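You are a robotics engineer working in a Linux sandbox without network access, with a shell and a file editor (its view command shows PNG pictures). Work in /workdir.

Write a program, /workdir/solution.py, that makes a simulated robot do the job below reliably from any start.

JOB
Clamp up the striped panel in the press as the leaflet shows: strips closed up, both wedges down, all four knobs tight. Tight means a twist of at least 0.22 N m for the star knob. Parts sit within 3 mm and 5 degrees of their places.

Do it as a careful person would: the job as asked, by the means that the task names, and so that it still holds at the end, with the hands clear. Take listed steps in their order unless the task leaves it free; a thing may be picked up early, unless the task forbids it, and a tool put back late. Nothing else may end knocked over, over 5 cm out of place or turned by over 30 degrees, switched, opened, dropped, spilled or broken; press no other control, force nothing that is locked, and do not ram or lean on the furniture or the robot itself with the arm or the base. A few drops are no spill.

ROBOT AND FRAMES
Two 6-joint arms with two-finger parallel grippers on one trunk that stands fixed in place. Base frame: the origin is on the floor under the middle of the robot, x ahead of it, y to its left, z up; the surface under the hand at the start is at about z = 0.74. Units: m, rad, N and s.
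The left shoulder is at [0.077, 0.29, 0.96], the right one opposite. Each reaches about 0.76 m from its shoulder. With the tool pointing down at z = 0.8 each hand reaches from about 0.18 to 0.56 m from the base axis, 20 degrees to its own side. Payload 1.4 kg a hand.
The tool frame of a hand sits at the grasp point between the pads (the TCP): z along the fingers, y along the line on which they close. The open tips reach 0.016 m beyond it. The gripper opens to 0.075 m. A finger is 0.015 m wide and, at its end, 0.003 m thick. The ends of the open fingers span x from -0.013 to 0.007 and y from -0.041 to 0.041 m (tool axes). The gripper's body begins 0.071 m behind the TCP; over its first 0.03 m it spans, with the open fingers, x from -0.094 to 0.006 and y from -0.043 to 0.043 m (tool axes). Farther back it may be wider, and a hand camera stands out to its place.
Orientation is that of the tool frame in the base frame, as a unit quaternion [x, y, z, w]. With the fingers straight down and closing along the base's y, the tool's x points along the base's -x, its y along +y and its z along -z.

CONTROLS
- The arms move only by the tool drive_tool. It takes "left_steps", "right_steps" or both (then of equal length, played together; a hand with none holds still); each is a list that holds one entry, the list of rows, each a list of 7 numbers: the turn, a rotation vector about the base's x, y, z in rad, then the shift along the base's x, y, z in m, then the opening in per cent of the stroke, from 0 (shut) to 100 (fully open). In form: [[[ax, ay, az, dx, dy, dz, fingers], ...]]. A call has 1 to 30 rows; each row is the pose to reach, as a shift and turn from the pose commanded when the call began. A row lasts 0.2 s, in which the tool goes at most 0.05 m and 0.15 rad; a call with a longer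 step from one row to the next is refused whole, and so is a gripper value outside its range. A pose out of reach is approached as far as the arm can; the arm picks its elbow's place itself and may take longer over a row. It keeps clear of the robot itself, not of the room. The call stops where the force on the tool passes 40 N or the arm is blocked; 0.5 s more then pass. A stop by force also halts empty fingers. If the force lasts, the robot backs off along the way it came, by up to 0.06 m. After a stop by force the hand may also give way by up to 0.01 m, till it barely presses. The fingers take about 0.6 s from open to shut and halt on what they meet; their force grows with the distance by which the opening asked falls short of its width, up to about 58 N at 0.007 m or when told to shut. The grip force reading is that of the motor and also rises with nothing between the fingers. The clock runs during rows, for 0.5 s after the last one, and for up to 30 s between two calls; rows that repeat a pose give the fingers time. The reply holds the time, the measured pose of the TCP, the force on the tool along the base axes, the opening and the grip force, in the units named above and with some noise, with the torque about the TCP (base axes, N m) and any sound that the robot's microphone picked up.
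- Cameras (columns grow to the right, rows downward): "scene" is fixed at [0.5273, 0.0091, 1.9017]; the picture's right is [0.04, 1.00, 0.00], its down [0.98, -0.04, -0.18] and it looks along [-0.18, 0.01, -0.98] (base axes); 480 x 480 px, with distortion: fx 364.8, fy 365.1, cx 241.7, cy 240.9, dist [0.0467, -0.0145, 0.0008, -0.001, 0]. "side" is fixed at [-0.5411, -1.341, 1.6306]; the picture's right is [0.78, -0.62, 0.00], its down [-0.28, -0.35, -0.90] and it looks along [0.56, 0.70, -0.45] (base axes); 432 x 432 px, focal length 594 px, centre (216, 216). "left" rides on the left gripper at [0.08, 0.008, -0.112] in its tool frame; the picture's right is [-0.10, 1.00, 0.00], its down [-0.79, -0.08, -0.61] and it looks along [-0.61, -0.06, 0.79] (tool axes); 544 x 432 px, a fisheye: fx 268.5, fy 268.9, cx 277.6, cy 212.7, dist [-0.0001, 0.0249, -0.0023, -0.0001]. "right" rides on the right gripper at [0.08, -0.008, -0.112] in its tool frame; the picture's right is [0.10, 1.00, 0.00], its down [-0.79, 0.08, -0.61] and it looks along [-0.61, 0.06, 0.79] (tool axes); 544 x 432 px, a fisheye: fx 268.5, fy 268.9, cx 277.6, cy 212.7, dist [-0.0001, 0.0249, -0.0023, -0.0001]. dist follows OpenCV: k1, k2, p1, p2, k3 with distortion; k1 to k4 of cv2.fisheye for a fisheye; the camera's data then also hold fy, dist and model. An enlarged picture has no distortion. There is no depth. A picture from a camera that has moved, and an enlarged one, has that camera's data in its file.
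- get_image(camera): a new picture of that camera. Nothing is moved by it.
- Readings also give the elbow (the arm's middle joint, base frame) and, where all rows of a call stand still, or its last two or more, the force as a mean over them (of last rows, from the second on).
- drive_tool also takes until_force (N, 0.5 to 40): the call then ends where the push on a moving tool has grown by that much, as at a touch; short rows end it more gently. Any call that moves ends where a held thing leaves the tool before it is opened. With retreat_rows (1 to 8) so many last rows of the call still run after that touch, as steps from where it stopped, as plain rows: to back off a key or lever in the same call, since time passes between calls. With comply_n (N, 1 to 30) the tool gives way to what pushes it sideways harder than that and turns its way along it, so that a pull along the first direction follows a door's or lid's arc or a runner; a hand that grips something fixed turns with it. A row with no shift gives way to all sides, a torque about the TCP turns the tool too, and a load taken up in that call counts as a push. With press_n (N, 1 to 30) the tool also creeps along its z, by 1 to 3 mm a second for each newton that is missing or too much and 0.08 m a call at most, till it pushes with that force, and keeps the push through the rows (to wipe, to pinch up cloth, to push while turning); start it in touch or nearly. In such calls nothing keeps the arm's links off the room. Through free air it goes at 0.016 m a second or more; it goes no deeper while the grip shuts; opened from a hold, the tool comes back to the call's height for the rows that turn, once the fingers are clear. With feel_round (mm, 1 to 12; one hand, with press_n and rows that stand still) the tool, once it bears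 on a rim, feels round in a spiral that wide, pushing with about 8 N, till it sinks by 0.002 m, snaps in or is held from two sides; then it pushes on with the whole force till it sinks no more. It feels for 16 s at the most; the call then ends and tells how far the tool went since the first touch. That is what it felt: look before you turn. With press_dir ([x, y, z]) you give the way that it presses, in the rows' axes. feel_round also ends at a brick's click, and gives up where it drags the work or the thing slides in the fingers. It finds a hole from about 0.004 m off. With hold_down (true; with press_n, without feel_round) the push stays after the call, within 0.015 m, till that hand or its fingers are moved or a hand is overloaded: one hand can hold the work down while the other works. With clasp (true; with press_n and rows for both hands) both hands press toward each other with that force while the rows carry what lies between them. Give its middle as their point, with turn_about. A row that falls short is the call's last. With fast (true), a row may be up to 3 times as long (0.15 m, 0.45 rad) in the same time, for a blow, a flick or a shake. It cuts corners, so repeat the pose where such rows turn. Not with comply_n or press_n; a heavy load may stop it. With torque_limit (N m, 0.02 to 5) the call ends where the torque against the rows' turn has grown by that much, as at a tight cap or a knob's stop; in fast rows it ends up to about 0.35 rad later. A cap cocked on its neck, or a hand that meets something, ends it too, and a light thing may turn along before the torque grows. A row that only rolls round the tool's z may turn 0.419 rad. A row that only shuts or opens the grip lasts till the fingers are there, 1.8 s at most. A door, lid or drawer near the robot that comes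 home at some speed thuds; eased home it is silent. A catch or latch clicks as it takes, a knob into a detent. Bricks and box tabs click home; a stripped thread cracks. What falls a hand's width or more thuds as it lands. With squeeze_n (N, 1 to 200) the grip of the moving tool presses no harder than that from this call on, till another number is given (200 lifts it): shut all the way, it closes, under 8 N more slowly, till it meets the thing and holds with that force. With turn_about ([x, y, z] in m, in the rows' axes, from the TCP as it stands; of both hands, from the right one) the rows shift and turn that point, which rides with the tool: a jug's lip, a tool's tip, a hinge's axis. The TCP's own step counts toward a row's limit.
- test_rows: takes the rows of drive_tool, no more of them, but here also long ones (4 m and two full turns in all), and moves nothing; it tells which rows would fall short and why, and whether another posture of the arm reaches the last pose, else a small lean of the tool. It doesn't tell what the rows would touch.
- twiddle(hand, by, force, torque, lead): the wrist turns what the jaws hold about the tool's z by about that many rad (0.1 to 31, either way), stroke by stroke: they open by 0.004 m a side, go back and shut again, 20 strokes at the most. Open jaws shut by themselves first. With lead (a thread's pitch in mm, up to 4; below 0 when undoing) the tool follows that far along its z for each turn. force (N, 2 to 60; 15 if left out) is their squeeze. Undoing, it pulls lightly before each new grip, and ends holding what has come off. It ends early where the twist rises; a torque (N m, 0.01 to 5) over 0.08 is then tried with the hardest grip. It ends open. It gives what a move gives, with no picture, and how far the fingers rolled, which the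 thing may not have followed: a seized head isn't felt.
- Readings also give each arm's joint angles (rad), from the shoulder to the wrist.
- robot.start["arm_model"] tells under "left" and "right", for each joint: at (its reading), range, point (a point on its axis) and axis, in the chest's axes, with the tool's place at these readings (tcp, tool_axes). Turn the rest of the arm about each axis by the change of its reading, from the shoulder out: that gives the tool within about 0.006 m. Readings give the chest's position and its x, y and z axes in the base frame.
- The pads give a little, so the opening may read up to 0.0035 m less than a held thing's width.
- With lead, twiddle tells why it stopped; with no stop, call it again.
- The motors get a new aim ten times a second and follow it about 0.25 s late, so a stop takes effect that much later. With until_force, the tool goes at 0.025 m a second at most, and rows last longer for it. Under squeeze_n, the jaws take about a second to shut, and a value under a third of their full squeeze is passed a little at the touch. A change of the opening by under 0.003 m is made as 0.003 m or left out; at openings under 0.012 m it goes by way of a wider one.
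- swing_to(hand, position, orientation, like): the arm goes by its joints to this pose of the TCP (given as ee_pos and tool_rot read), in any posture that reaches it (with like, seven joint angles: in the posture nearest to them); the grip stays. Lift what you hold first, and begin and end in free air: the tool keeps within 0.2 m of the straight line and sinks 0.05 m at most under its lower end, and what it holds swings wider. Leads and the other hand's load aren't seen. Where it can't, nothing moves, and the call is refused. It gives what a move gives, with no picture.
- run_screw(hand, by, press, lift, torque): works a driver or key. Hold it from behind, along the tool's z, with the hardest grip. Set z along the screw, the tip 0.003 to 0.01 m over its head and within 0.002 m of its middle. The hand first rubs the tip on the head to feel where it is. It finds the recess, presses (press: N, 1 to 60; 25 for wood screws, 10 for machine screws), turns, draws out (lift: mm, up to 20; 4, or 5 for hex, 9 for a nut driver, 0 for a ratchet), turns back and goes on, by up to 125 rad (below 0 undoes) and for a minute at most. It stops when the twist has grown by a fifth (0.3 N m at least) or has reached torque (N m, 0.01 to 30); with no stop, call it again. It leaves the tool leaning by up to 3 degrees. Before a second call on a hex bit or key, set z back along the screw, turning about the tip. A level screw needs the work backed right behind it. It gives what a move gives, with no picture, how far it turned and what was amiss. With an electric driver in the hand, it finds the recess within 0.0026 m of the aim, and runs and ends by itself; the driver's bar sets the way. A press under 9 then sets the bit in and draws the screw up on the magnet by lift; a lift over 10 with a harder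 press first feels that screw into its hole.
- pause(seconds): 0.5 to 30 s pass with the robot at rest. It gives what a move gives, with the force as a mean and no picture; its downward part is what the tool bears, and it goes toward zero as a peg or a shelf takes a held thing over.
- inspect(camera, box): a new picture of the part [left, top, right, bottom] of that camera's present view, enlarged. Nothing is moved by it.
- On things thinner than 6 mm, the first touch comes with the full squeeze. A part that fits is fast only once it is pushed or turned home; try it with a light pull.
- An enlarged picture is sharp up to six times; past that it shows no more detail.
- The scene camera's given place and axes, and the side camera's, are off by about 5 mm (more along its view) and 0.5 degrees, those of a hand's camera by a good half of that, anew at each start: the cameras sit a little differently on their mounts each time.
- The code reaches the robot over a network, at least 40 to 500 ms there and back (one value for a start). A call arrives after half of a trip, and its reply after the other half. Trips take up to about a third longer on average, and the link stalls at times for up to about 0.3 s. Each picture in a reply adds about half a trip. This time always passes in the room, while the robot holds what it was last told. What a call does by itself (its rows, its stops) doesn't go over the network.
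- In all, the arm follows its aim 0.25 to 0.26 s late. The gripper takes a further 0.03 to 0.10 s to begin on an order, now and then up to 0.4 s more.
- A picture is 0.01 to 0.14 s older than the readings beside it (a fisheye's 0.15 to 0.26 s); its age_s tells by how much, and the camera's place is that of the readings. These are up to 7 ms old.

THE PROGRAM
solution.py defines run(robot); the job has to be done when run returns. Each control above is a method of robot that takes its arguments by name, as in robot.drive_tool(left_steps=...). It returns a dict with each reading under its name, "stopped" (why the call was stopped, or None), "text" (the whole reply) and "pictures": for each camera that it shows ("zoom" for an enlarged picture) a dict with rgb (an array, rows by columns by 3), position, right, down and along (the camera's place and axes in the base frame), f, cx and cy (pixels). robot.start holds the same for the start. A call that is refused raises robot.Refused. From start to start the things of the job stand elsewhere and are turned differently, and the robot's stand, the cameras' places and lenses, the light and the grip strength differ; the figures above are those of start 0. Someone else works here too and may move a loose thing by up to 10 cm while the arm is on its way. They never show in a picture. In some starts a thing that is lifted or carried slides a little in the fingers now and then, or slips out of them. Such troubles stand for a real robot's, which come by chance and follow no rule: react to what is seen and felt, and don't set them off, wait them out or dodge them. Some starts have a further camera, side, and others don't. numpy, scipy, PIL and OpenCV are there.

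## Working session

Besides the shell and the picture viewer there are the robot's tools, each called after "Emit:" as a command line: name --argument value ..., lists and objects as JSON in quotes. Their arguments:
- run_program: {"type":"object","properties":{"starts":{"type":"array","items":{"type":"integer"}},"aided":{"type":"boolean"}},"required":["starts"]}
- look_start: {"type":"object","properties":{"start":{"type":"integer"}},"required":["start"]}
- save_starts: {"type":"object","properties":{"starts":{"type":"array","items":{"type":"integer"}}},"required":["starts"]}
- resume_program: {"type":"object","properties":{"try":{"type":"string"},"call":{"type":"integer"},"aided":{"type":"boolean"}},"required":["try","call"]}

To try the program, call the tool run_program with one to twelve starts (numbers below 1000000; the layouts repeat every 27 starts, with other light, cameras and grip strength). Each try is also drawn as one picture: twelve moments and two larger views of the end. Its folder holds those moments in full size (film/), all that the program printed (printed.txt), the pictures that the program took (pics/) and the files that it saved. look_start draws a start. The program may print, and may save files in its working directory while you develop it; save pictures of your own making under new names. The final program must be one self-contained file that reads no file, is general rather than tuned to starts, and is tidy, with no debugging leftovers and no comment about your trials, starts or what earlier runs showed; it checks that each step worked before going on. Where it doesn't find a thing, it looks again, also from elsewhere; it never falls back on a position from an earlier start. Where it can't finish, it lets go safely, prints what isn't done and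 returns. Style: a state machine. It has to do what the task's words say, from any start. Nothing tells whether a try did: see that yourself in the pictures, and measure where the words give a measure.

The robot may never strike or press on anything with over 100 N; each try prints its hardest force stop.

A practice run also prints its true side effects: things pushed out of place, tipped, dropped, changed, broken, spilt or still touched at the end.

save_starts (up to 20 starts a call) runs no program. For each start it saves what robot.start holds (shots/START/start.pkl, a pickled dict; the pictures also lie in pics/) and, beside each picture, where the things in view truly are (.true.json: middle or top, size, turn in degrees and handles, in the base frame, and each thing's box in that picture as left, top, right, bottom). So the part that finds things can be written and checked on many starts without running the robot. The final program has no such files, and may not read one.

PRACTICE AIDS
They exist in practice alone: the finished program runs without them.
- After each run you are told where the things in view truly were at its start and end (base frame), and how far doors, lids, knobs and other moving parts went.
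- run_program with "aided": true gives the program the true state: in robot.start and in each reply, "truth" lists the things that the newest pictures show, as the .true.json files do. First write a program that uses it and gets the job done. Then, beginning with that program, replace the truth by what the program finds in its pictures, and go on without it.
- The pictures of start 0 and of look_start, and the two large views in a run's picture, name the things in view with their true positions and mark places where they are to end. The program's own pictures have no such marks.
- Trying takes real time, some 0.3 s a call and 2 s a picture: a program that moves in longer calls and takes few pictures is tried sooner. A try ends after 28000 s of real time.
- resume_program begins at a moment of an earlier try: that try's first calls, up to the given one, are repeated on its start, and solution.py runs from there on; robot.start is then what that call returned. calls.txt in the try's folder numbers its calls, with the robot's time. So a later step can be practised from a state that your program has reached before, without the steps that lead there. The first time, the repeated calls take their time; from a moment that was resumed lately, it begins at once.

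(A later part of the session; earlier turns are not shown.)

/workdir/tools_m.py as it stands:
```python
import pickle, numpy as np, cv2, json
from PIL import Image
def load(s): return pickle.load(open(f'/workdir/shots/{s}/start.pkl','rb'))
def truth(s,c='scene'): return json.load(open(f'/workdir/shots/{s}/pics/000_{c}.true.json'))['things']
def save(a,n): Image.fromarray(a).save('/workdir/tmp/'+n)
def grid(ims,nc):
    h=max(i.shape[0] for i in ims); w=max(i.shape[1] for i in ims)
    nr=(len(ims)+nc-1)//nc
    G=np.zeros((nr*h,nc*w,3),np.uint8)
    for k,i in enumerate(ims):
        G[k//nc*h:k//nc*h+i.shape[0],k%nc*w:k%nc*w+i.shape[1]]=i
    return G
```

```bash
cd /workdir; wc src/*.py; cat src/h_job.py
```

```text
  339  1896 14522 src/a_base.py
   63   409  2647 src/b_kin.py
  193  1133 10058 src/c_fit.py
  240  1542 12770 src/d_hand.py
    8    42   334 src/e_dev.py
  234  1633 13840 src/e_survey.py
  388  2658 21969 src/f_cell.py
  327  2110 17889 src/h_job.py
  147   514  5447 src/k_run.py
 1939 11937 99476 total


# ---------------------------------------------------------------- the steps of the job

# From the fence toward the robot: each strip's kind, the width of its top and its turn (a wide ash has its groove at -y).
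PANEL = [("wide ash", 0.036, -1), ("narrow walnut", 0.020, -1), ("narrow ash", 0.026, -1), ("wide walnut", 0.028, -1),
         ("narrow ash", 0.026, -1), ("narrow walnut", 0.020, -1), ("wide ash", 0.036, 1)]
STRIP_X = FENCE_X - np.cumsum([width for _, width, _ in PANEL]) + [width / 2 for _, width, _ in PANEL]
PANEL_END_X = FENCE_X - sum(width for _, width, _ in PANEL)
SLACK = 0.0028
WEDGE_X, WEDGE_DOWN, WEDGE_SLOPE = -0.0984, 0.0228, 0.007 / 0.045
BLOCK_X, BLOCK_TOP = -0.1085, 0.047
THREAD_START, LEAD = 0.0772, 0.00125 / (2 * np.pi)
KNOB_GRIP, KNOB_OPEN, TURN_STEP = np.array([0, 0, 0.0155]), 0.052, 0.125
FREE_RUN, TIGHT = 30.0, 0.37


class Press(Cell):
    """The things that can be done at the press, each checked through a hand's camera."""

    def __init__(self, robot):
        super().__init__(robot)
        self.placed = []

    def spare(self, kind):
        return [thing for thing in self.things if thing.kind == kind and thing not in self.placed]

    def in_press(self, kind):
        return [thing for thing in self.placed if thing.kind.endswith(kind)]

    def handiest(self):
        return sorted(self.hands, key=lambda hand: hand.parked)

    def accept(self, thing, goal, shift, turn):
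        """Count the thing as placed if it lies that near the goal, along and about the goal's axes."""
        top = Pose(thing.shape.high[2] * Z)
        off = top.twist_to(goal.inv @ thing.pose @ top)
        note("ACCEPT", thing.kind, off * 1e3)  #D
        if np.any(np.abs(off) > np.r_[shift, turn]):
            raise Trouble(f"the {thing.kind} does not sit right")
        self.placed.append(thing)

    def calibrate(self, hand):
        """Find the fingers in the camera's picture, then look at the press from three sides."""
        if not hand.find_fingers():
            note("fingers not found")  #D
        for heading, lean, x, y in ((-0.5, 0.3, -0.03, 0.06), (0.3, 0.6, 0.0, 0.0), (-1.4, 0.45, -0.07, 0.05)):
            pose = pad_pose(self.press.pose((x, y * hand.side, 0.16)), heading * hand.side, lean)
            if hand.solve(pose) is not None:
                self.travel(hand, pose)
                self.look(hand)

    # ---- strips

    def lay_strip(self, k):
        """Lay the strip on the runners, short of its place: its near end goes in first, against the side rail."""
        kind, width, way = PANEL[k]
        x = min(STRIP_X[k] - (0.014 if k == len(PANEL) - 1 else 0.022), -0.04)
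        hand, goal = self.fetch(self.spare(kind), self.press.pose @ Pose.flat(x, 0, RUNNER_TOP, way * np.pi / 2))
        strip = hand.held
        near = unit(((goal @ hand.grasp.inv).R[:, 0]) * [1, 1, 0])
        dipped = goal.nudged(np.r_[0.002 * Z, 0.07 * np.cross(Z, near)], goal.p + 0.068 * near)
        self.hover(hand, dipped.shifted(0.022 * Z - 0.004 * near))
        poses = [dipped.shifted(-0.004 * near), dipped.shifted(0.0025 * near), goal.shifted(0.0025 * near)]
        hand.move(*[pose @ hand.grasp.inv for pose in poses], step=0.004, learn=0)
        self.release(hand, 0.006)
        strip.pose = goal
        self.rise(hand, 0.04)
        self.measure(hand, strip, loose(0.002, [0.02, 0.02, 0.01]))
        self.accept(strip, goal, [0.003, 0.008, 0.003], [0.12, 0.022, 0.06])

    def get_behind(self, k):
        """Bring both fingertips down behind the strip; gives the hand and its pose when the strip is home."""
        strip, press = self.placed[k], self.press.pose
        point = np.array([STRIP_X[k] - PANEL[k][1] / 2 - 0.012, 0, RUNNER_TOP + 0.0135])
        stands = ((hand, press @ pad_pose(point, 0, lean)) for lean in (0.35, 0.5, 0.62) for hand in self.handiest())
        hand, home = next(((hand, home) for hand, home in stands if self.reaches(hand, home.shifted(0.01 * X))), (None, None))
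        if hand is None:
            raise Trouble("no hand reaches the fence")
        back = STRIP_X[k] - strip.shape.high[1] - press.inv(strip.pose(strip.shape.corners))[:, 0].min()
        start = home.shifted(-(max(back, 0) + 0.008) * press.R[:, 0])
        hand.opening = 0.05
        self.travel(hand, start.shifted(0.03 * Z))
        hand.move(start)
        return hand, home

    def sight_strip(self, hand, k, short):
        """Measure the strip, which should lie on the runners that far short of its place."""
        strip, press = self.placed[k], self.press.pose
        strip.pose = press @ Pose.flat(STRIP_X[k] - short, 0, RUNNER_TOP, np.sign(wrap(strip.pose.yaw - press.yaw)) * np.pi / 2)
        self.measure(hand, strip, lying(0.003, 0.01))
        note("strip", k, "short", short * 1e3, "slack", self.slack(k) * 1e3)  #D
        return self.slack(k)

    def push_strip(self, k, newtons):
        """Push the strip home against those ahead of it; true if no gap is left."""
        hand, home = self.get_behind(k)
        ahead = self.press.pose.R[:, 0]
        hand.move(home, step=0.012, learn=0)
        hand.follow([hand.solve(home)] * 4, force=np.r_[newtons * ahead, 0, 0, 0], learn=0)
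        hand.move(home.shifted(-0.006 * ahead), learn=0)
        self.rise(hand, 0.04)
        return self.sight_strip(hand, k, 0).max() < 0.0025

    def ease_strip(self, k):
        """Slide the last strip onto its tongue in short strokes, and leave the end of the way to the wedges."""
        hand, home = self.get_behind(k)
        ahead = self.press.pose.R[:, 0]
        aim = home.shifted(-(SLACK + 0.003) * ahead)
        for _ in range(10):
            hand.move(aim, step=0.005, learn=0)
            short = max((home.p - hand.tool.p) @ ahead, 0)
            hand.move(aim.shifted(-0.012 * ahead), step=0.012, learn=0)
            right, left = self.sight_strip(hand, k, short)
            if max(right, left) < SLACK + 0.0007:
                break
            skew_by = np.clip((right - left) / (2 * SLOT_Y), -0.015, 0.015)
            aim = aim.nudged(0.6 * np.r_[max((right + left) / 2 - SLACK, 0) * ahead, skew_by * Z], aim(PAD))
        self.rise(hand, 0.04)
        return self.sight_strip(hand, k, (right + left) / 2).max() < SLACK + 0.0015

    def slack(self, k):
        """How far the strip lies short of its place, at the right and at the left wedge."""
        ends = self.press.pose.inv(self.placed[k].pose(np.outer([-1, 1], SLOT_Y * X)))
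        return STRIP_X[k] - ends[np.argsort(ends[:, 1]), 0]

    # ---- wedges

    def wedge_place(self, side, above=0.0):
        """A wedge's pose against its block, that far above its place."""
        return self.press.pose @ Pose((WEDGE_X - WEDGE_SLOPE * above, side * SLOT_Y, WEDGE_DOWN + above))

    def wedge_height(self, wedge):
        return wedge.pose(wedge.shape.high * Z)[2] - wedge.shape.high[2] - BENCH - WEDGE_DOWN

    def sight_wedge(self, hand, wedge, doubt):
        """Measure how far the wedge stands above its place."""
        spread = loose([0.0002, 0.001, doubt], [0.015, 0.003, 0.004])
        spread[:3, 2] -= WEDGE_SLOPE * doubt * self.press.pose.R[:, 0]
        self.measure(hand, wedge, spread, hand.box_round(wedge.middle, 180))
        return self.wedge_height(wedge)

    def set_wedge(self, side):
        """Hang the wedge's thin end into the middle of its slot and let it slide down."""
        hand, goal = self.fetch(self.spare("wedge"), self.wedge_place(side, 0.016))
        wedge = hand.held
        slack = np.clip(self.slack(len(PANEL) - 1)[int(side > 0)], 0, 0.004)
        entry = self.press.pose @ Pose(((BLOCK_X + PANEL_END_X - slack) / 2 - 0.0035, side * SLOT_Y, PANEL_TOP + 0.004))
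        self.hover(hand, entry.shifted(0.012 * Z), CLOSE)
        drift = np.zeros(3)
        for attempt in range(10):
            aim = entry.shifted(-drift)
            if attempt:
                hand.move(aim.shifted(0.012 * Z) @ hand.grasp.inv, step=0.006, learn=0)
            hand.move(aim @ hand.grasp.inv, step=0.004, learn=0)
            self.look(hand, zoom=CLOSE)
            miss = ((hand.tool @ hand.grasp).p - entry.p) * [1, 1, 0]
            drift += 0.6 * miss
            note("  wedge miss", miss * 1e3, (hand.tool @ hand.grasp).twist_to(entry)[2:] * 1e3)  #D
            if np.abs(miss).max() < 0.0008 + 0.0002 * attempt:
                hand.move(aim.shifted(-0.014 * Z) @ hand.grasp.inv, step=0.004, learn=0)
                self.look(hand, zoom=CLOSE)
                note("  wedge in", self.press.pose.inv((hand.tool @ hand.grasp).p) * 1e3)  #D
                if (hand.tool @ hand.grasp).p[2] < BENCH + BLOCK_TOP - 0.003:
                    break
        else:
            raise Trouble("a wedge does not enter its slot")
        self.release(hand, 0.008)
        wedge.pose = self.wedge_place(side, 0.006)
        self.rise(hand, 0.025)
        self.sight_wedge(hand, wedge, 0.006)
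        self.accept(wedge, self.wedge_place(side, self.wedge_height(wedge)), [0.003, 0.004, 0.003], [0.1, 0.1, 0.1])

    def tap_wedge(self, wedge, height):
        """Tap the wedge down with the fingertips, a little deeper each time, until it stands no higher than that."""
        top = wedge.pose((0.001, 0, 0.045))
        poses = [Pose(top, tool_axes(heading, lean)) @ Pose((0, 0, -0.0155)) for lean in (0.05, 0.2, -0.1, 0.35) for heading in (0, -0.4, 0.4)]
        hand, tool = next(((hand, tool) for tool in poses for hand in self.handiest()
                           if self.reaches(hand, tool) and hand.can_push(tool, np.r_[-15 * Z, 0, 0, 0])), (None, None))
        if hand is None:
            raise Trouble("no hand can tap a wedge")
        hand.opening = 0.016
        self.travel(hand, tool.shifted(0.016 * Z))
        first = now = self.sight_wedge(hand, wedge, 0.002)
        depth = -0.001
        while now > height:
            if depth > first - now + 0.04:
                raise Trouble("a wedge does not go down")
            hand.move(tool.shifted(-depth * Z), tool.shifted(-depth * Z), tool.shifted((0.016 + now - first) * Z), step=0.008, learn=0)
            before, now = now, self.sight_wedge(hand, wedge, 0.0015)
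            note("  tap", depth * 1e3, "->", now * 1e3, self.press.pose.inv(wedge.pose.p)[:2] * 1e3)  #D
            depth += np.clip(0.3 * now, 0.0007, 0.002) * (1 if before - now < 0.002 else 0.5)
        self.rise(hand, 0.02)

    # ---- bars and knobs

    def slip_over_studs(self, hand, on_top, holes):
        """Lower the held thing's holes over the studs; if it stays on top, lift it and try a little to one side."""
        def sunk():
            return (on_top(holes) - (hand.tool @ hand.grasp)(holes))[:, 2].min()

        self.hover(hand, on_top.shifted(0.012 * Z), CLOSE)
        drift = np.zeros(3)
        for attempt in range(16):
            wanted = on_top.shifted(min(attempt // 2, 5) * 0.0002 * RANDOM.normal(size=3) * [1, 1, 0])
            aim = wanted.shifted(-drift)
            hand.move(*[aim.shifted(h * Z) @ hand.grasp.inv for h in (0.004, -0.009)], step=0.003, learn=0)
            drift += 0.35 * ((hand.tool @ hand.grasp).p - wanted.p) * [1, 1, 0]
            note("  sunk", sunk() * 1e3, hand.force)  #D
            if sunk() > 0.0035:
                self.look(hand, zoom=CLOSE)
                note("  seen", sunk() * 1e3)  #D
                if sunk() > 0.004:
                    return
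            hand.move(aim.shifted(0.012 * Z) @ hand.grasp.inv, step=0.004, learn=0)
            self.look(hand, zoom=CLOSE)
        raise Trouble(f"the {hand.held.kind} does not go over the stud")

    def set_bar(self, side):
        hand, goal = self.fetch(self.spare("bar"), self.press.pose @ Pose.flat(0, side * STUD_Y, PANEL_TOP))
        bar = hand.held
        self.slip_over_studs(hand, goal.shifted((STUD_TOP - PANEL_TOP) * Z), np.outer([-1, 1], STUD_X * X))
        hand.move(goal.shifted(0.003 * Z) @ hand.grasp.inv, step=0.004, learn=0)
        self.release(hand, 0.008)
        bar.pose = goal
        self.rise(hand, 0.04)
        self.measure(hand, bar, loose([0.001, 0.001, 0.003], [0.02, 0.02, 0.005]))
        self.accept(bar, goal, [0.003, 0.003, 0.004], [0.1, 0.03, 0.03])

    def start_knob(self, stud):
        hand, goal = self.fetch(self.spare("knob"), self.press.pose @ Pose(stud + THREAD_START * Z))
        knob = hand.held
        self.slip_over_studs(hand, goal.shifted((STUD_TOP - THREAD_START) * Z), np.zeros((1, 3)))
        hand.follow([hand.q], learn=0)
        self.release(hand, 0.012)
        knob.pose = Pose.flat(*goal.p, knob.pose.yaw)
        self.rise(hand, 0.03)
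        self.measure(hand, knob, loose([0.0007, 0.0007, 0.002], [0.02, 0.02, 0.3]), CLOSE)
        self.accept(knob, Pose.flat(*goal.p, knob.pose.yaw), [0.003, 0.003, 0.0035], [0.12, 0.12, 1])
        knob.pose, knob.stud, knob.turned, knob.drag = Pose.flat(*goal.p, knob.pose.yaw), goal.p, 0.0, []

    def widest_stroke(self, knob):
        """The hand, its lean and its longest clockwise run of headings round the knob."""
        point = np.r_[knob.stud[:2], BENCH + BAR_TOP] + KNOB_GRIP

        def elbow(hand, tool):
            """The elbow's bend at that pose, or 0 where the hand does not fit."""
            q = hand.solve(tool, 0.03)
            fits = (q is not None and hand.solve(tool.shifted(0.02 * Z), 0.02) is not None and hand.trunk_gap(q) > 0.008
                    and self.clearance(tool, KNOB_OPEN, ignore=[knob], beyond=0.006) > 0.004)
            return q[2] if fits else 0

        options = []
        for hand in self.hands:
            headings = np.arctan2(*(point - shoulder(hand.side))[1::-1]) + np.arange(15, -16, -1) * TURN_STEP
            for lean in LEANS:
                bends = np.array([elbow(hand, pad_pose(point, heading, lean)) for heading in headings])
                for least, worth in ((0.75, 1), (0.6, 0.65), (0.45, 0.3)):
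                    ends = np.flatnonzero(np.diff(np.r_[0, bends > least, 0])).reshape(-1, 2)
                    worth *= (1 - 0.4 * abs(lean)) * (1 - 0.1 * hand.parked)
                    options += [((b - a - 1) * worth, hand, lean, headings[a:b]) for a, b in ends if b - a > 2]
        if not options:
            raise Trouble("no hand can turn a knob")
        note("STROKES", [(round(o[0], 1), o[1].name, o[2], len(o[3])) for o in sorted(options, key=lambda o: -o[0])[:2]])  #D
        return max(options, key=lambda option: option[0])[1:]

    def sight_knob(self, hand, knob):
        """Aim the hand at the knob anew, and see that it has come down as far as it was turned."""
        counted = knob.pose = Pose.flat(*knob.stud[:2], max(knob.stud[2] - knob.turned * LEAD, BENCH + BAR_TOP), knob.pose.yaw)
        self.measure(hand, knob, np.diag([0, 0, 0.0015, 0, 0, 0.3])[:, [2, 5]], CLOSE)
        behind = knob.pose.p[2] - counted.p[2]
        note("knob turned", knob.turned, "seen higher by", behind * 1e3)  #D
        knob.pose = Pose.flat(*counted.p, knob.pose.yaw)
        return behind

    def twist_knob(self, hand, knob, tools):
        """Turn the gripped knob through the tool's poses and give the twist, in N m, that is felt at the end."""
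        path, before = [hand.solve(tool, -0.04) for tool in tools], hand.tool
        try:
            hand.follow(path + path[-1:] * 3, force=np.r_[-2 * Z, 0, 0, 0], ramp=min(len(path), 2), learn=0)
        finally:
            turned = -np.unwrap([0] + [before.twist_to(tool)[5] for tool in tools[:-1] + [hand.tool]])[-1]
            knob.turned, knob.pose = knob.turned + turned, knob.pose.nudged(np.r_[0, 0, 0, 0, 0, -turned])
            knob.pose.p[2] = max(knob.stud[2] - knob.turned * LEAD, BENCH + BAR_TOP)
        return (hand.moment + np.cross(hand.tool.p - knob.pose.p, hand.force))[2]

    def screw(self, knob, until=np.inf):
        """Turn the knob in strokes until it has made that many rad or is tight; small steps near its seat."""
        hand, lean, headings = self.widest_stroke(knob)

        def tools(headings):
            return [pad_pose(knob.pose(KNOB_GRIP), heading, lean) for heading in headings]

        hand.opening = KNOB_OPEN
        self.travel(hand, tools(headings[:1])[0].shifted(0.02 * Z))
        self.sight_knob(hand, knob)
        first = tools(headings[:1])[0]
        hand.move(first.shifted(0.008 * Z), step=0.005)
        hand.arrive(first, first.shifted(0.008 * Z))
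        sighted_at, twist, tight = knob.turned, knob.twist, 0
        while knob.turned < min(until, 2 * FREE_RUN) and tight < 2:
            hand.set_opening(0)
            if abs(hand.width - KNOB_WIDTH + 0.0015) > 0.005:
                raise Trouble("the fingers missed a knob")
            at = 1
            while at < len(headings) and knob.turned < until and tight < 2:
                free = (FREE_RUN - knob.turned) / TURN_STEP if twist < 0.15 else 0
                steps = int(max(free + 1, 3 if twist < 0.15 else 2 if twist < TIGHT else 1))
                felt = self.twist_knob(hand, knob, tools(headings[at:at + steps]))
                if free > 0:
                    knob.drag.append(felt)
                at, twist = at + steps, felt - np.clip(np.median(knob.drag), 0, 0.15)
                tight = tight + 1 if twist >= TIGHT else 0
                knob.twist = twist
                note("  twist", round(knob.turned, 2), round(felt, 2), round(twist, 2), hand.force)  #D
            hand.set_opening(KNOB_OPEN)
            if knob.turned < until and tight < 2:
                hand.follow([hand.solve(tool, -0.04) for tool in tools(headings[:at][::-1])])
                if knob.turned > sighted_at + 12:
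                    sighted_at = knob.turned
                    self.sight_knob(hand, knob)
        self.rise(hand, 0.03)
        behind = self.sight_knob(hand, knob)
        if behind > 0.003:
            knob.turned = max(knob.turned - behind / LEAD, 0)
            raise Trouble("a knob does not come down")
        return tight >= 2
```

```bash
cd /workdir; cat src/k_run.py; cat dev.py; cat solution.py; cat build.sh
```

```text
# ---------------------------------------------------------------- the state machine

class State(Enum):
    SURVEY = auto()
    CALIBRATE = auto()
    LAY_STRIP = auto()
    CLOSE_STRIP = auto()
    SET_WEDGE = auto()
    DRIVE_WEDGES = auto()
    SET_BAR = auto()
    START_KNOB = auto()
    RUN_DOWN = auto()
    TIGHTEN = auto()
    CHECK = auto()
    RECOVER = auto()
    GIVE_UP = auto()
    END = auto()


STUDS = [np.array([e * STUD_X, s * STUD_Y, 0]) for e in (1, -1) for s in (-1, 1)]
PATIENCE = 6


class Job(Press):
    def __init__(self, robot):
        super().__init__(robot)
        self.uncalibrated, self.closed, self.driven, self.tight = list(self.hands), 0, False, []
        self.troubles = []

    def next_state(self):
        """The first step that is not yet done."""
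        strips, knobs = len(self.in_press("ash") + self.in_press("walnut")), self.in_press("knob")
        steps = [(self.uncalibrated, State.CALIBRATE),
                 (self.closed < strips, State.CLOSE_STRIP),
                 (strips < len(PANEL), State.LAY_STRIP),
                 (len(self.in_press("wedge")) < 2, State.SET_WEDGE),
                 (not self.driven, State.DRIVE_WEDGES),
                 (len(self.in_press("bar")) < 2, State.SET_BAR),
                 (len(knobs) < 4, State.START_KNOB),
                 (any(knob.turned < FREE_RUN and knob.twist < TIGHT for knob in knobs), State.RUN_DOWN),
                 (len(self.tight) < 8, State.TIGHTEN)]
        return next((state for due, state in steps if due), State.CHECK)

    def on_survey(self):
        for hand in self.hands:
            if self.press is None:
                hand.park()
            self.retire(hand)
        if self.press is None:
            self.press = self.survey.find_press()
        else:
            self.survey.photograph(self.press)
        kept = [thing for thing in self.things if thing in self.placed or thing.weight and thing.pose.p[2] > BENCH + 0.006 and thing.sighted]
        self.things = [self.press] + kept + self.survey.find_loose(self.press, kept)
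        note("SURVEY", [(t.kind, round(getattr(t, "quality", 0), 1)) for t in self.things if t not in kept])  #D
        missing = [kind for kind in COUNT if sum(thing.kind == kind for thing in self.things) < COUNT[kind]]
        if missing:
            note("MISSING", missing)  #D

    def on_calibrate(self):
        self.calibrate(self.uncalibrated[0])
        self.uncalibrated.pop(0)

    def on_lay_strip(self):
        self.lay_strip(self.closed)

    def on_close_strip(self):
        k = self.closed
        if not (self.ease_strip(k) if k == len(PANEL) - 1 else any(self.push_strip(k, newtons) for newtons in (8, 14, 20))):
            self.placed.pop().oriented = False
            raise Trouble("a strip does not close up")
        self.closed += 1

    def on_set_wedge(self):
        self.set_wedge((-1, 1)[len(self.in_press("wedge"))])

    def on_drive_wedges(self):
        for height in (0.005, 0.001):
            for wedge in self.in_press("wedge"):
                if self.wedge_height(wedge) > height:
                    self.tap_wedge(wedge, height)
        self.driven = True

    def on_set_bar(self):
        self.set_bar((-1, 1)[len(self.in_press("bar"))])

    def on_start_knob(self):
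        self.start_knob(STUDS[len(self.in_press("knob"))])

    def on_run_down(self):
        self.screw(next(knob for knob in self.in_press("knob")[::-1] if knob.turned < FREE_RUN and knob.twist < TIGHT), FREE_RUN)

    def on_tighten(self):
        """Go round the knobs twice, since each one shifts the load on its partner."""
        knob = self.in_press("knob")[len(self.tight) % 4]
        if not self.screw(knob):
            raise Trouble("a knob does not get tight")
        self.tight.append(knob)

    def on_check(self):
        for hand in self.hands:
            self.retire(hand)
        print("done: strips closed up, both wedges down, all four knobs tight")
        return State.END

    def let_go(self):
        """Put down what is still held, and free the fingers."""
        for hand in self.hands:
            if hand.held and hand.width > 0.012:
                self.rise(hand, BENCH + 0.12 - hand.tool.p[2])
                self.put_aside(hand)
            hand.held = None
            if hand.opening < hand.width:
                hand.set_opening(hand.width + 0.012)

    def on_recover(self):
        self.let_go()
        return State.SURVEY

    def on_give_up(self):
        self.let_go()
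        for hand in self.hands:
            self.retire(hand)
        print("not done:", self.troubles[-1])
        return State.END

    def run(self, state=State.SURVEY):
        while state is not State.END:
            note("STATE", state.name, getattr(self.robot, "n", 0), getattr(self.robot, "last", {}).get("clock"))  #D
            DEV.hook(self, state)  #D
            try:
                before, after = state, getattr(self, "on_" + state.name.lower())()
                state = after or self.next_state()
                if before not in (State.SURVEY, State.RECOVER):
                    self.troubles = []
            except Trouble as trouble:
                note("TROUBLE", trouble)  #D
                self.troubles.append(trouble)
                if state is State.GIVE_UP:
                    return
                state = State.RECOVER if len(self.troubles) < PATIENCE else State.GIVE_UP


def run(robot):
    Job(robot).run()
import sys,pickle,time,json; sys.path.insert(0,'/workdir')
from core import *
from tools_m import *
np.set_printoptions(precision=2,suppress=True,linewidth=190,legacy="1.25")
KIND={'wide ash strip':'wide ash','narrow ash strip':'narrow ash','wide walnut strip':'wide walnut','narrow walnut strip':'narrow walnut','oak clamping bar':'bar','press wedge':'wedge','star knob':'knob'}
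def true_things(T):
    out=[]
    for t in T:
        k=KIND.get(t['name'])
        if k: out.append((k,Pose.flat(t['centre'][0],t['centre'][1],t['foot_top_z'][0],np.radians(t['yaw'])+(np.pi/2 if k=='bar' else np.pi/6 if k=='knob' else 0))))
    return out
def draw(m,k=0,scale=2,crop=None):
    v=m.views[k]; im=cv2.resize(v.rgb,None,fx=scale,fy=scale,interpolation=cv2.INTER_CUBIC)
    for item,view,P,T,w in m.groups:
        if view is v:
            for u,w_ in (v.pixels(item.local(P))+.5)*scale-.5:
                if 1<=u<im.shape[1]-1 and 0<=w_<im.shape[0]-1: im[max(int(w_+.5)-1,0):int(w_+.5)+1,int(u+.5)-1:int(u+.5)+1]=(0,255,255) if not item.rides else (255,0,255)
    return im
import os,traceback
class Counted:
    def __init__(s,robot,n=0): s._r,s.n,s.start,s.Refused=robot,n,robot.start,robot.Refused; s.last=robot.start
    def __getattr__(s,k):
        f=getattr(s._r,k)
        def g(**kw):
            s.n+=1; r=f(**kw)
            if 'clock' in r: s.last=r
            extra=[l for l in r['text'].split('\n') if any(w in l.lower() for w in ('sound','click','thud','crack','heard','stopp','short'))]
            if extra or k in('twiddle',): note('CALL',s.n,k,extra if k!='twiddle' else r['text'][:300])
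            return r
        return g
def checkpoint(job,name):
    r=job.robot; job.robot=None
    for h in job.hands: h.robot=None
    pickle.dump((job,r.n,DEV.n),open(f'ck_{name}.pkl','wb')); attach(job,r); note('CHECKPOINT',name,'call',r.n,'clock',r.last.get('clock'))
def attach(job,r):
    job.robot=r
    for h in job.hands: h.robot=r
def restore(robot,path):
    job,n,DEV.n=pickle.load(open('/workdir/runs/'+path,'rb')); attach(job,Counted(robot,n))
    for t in job.things: t.shape=SHAPES[t.kind]
    return job
def start_no(): return int(os.getcwd().split('start')[-1].split('_')[0])
def true_world(job):
    for h in job.hands: h.park()
    T=job.robot.get_image(camera='scene')['truth']; s=start_no()%27; pp=pickle.load(open('/workdir/tmp/presspos.pkl','rb'))[s]
    job.press=Thing('press',Pose.flat(.415+.05*round((pp[0]-.415)/.05),-.07+.05*round((pp[1]+.07)/.05),BENCH))
    job.things=[job.press]+[Thing(k,p@Pose.flat(0,0,0,np.pi/2) if k=='wedge' else p) for k,p in true_things(T)]
def tell(job,h,kind='star knob',near=None):
    T=job.robot.get_image(camera=h.name)['truth']; near=h.tool.p if near is None else near
    t=min([t for t in T if t['name']==kind],key=lambda t:np.linalg.norm(np.subtract(t['centre'],near)),default=None)
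    note('   TRUTH',t and {k:v for k,v in t.items() if k not in('name','size','box')})
def attach(job,r):
    job.robot=job.survey.robot=r
    for h in job.hands: h.robot=r
def checkpoint(job,name):
    r=job.robot; attach(job,None); v,job.survey.views=job.survey.views,[]; p,job.survey.plan=getattr(job.survey,'plan',None),None
    pickle.dump((job,r.n,DEV.n),open(f'ck_{name}.pkl','wb')); attach(job,r); job.survey.views,job.survey.plan=v,p
def restore(robot,path):
    job,n,DEV.n=pickle.load(open(glob.glob('/workdir/runs/'+path)[0],'rb')); attach(job,Counted(robot,n))
    for t in job.things: t.shape=SHAPES.get(t.kind,t.shape)
    return job
import glob
def hook(job,state):
    checkpoint(job,job.robot.n)
    if state is State.RECOVER:
        for h in job.hands:
            if not h.parked: job.robot.get_image(camera=h.name)
        job.robot.get_image(camera='scene')
DEV.hook=staticmethod(hook)
def rep(job,tag=''):
    T=job.robot.get_image(camera='scene').get('truth',[]); o=job.press.pose.p; o=np.array([.415+.05*round((o[0]-.415)/.05),-.07+.05*round((o[1]+.07)/.05),.74])
    note('TRUTH',tag,' '.join('%s%s'%(t['name'].split()[-1][:2],np.round((t['centre']-o)*1e3).astype(int).tolist()) for t in sorted(T,key=lambda t:(t['name'].split()[-1],-t['centre'][0])) if t['centre'][2]>.77 and abs(t['centre']-o)[:2].max()<.15).replace(', ',','))
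class Halt(Exception): pass
def hook(job,state):
    checkpoint(job,job.robot.n)
    if state is State.RECOVER:
        for h in job.hands:
            if not h.parked: job.robot.get_image(camera=h.name)
        job.robot.get_image(camera='scene')
    if state.name in getattr(DEV,'report',()): rep(job)
    if state.name in getattr(DEV,'halt',()):
        for h in job.hands: job.retire(h)
        rep(job); raise Halt
DEV.hook=staticmethod(hook)
import sys; sys.path.insert(0,'/workdir')
from dev import *
def run(robot):
    f='/workdir/tmp/resume.txt'; DEV.halt=open('/workdir/tmp/halt.txt').read().split(); DEV.report=['DRIVE_WEDGES','SET_BAR','CHECK']
    with suppress(Halt):
        if os.path.exists(f):
            path,*state=open(f).read().split(); os.remove(f); job=restore(robot,path); job.troubles=[]
            job.run(State[state[0]] if state else job.next_state())
        else: Job(Counted(robot)).run()
#!/bin/bash
cd /workdir; cat src/[a-z]_*.py > core.py
```

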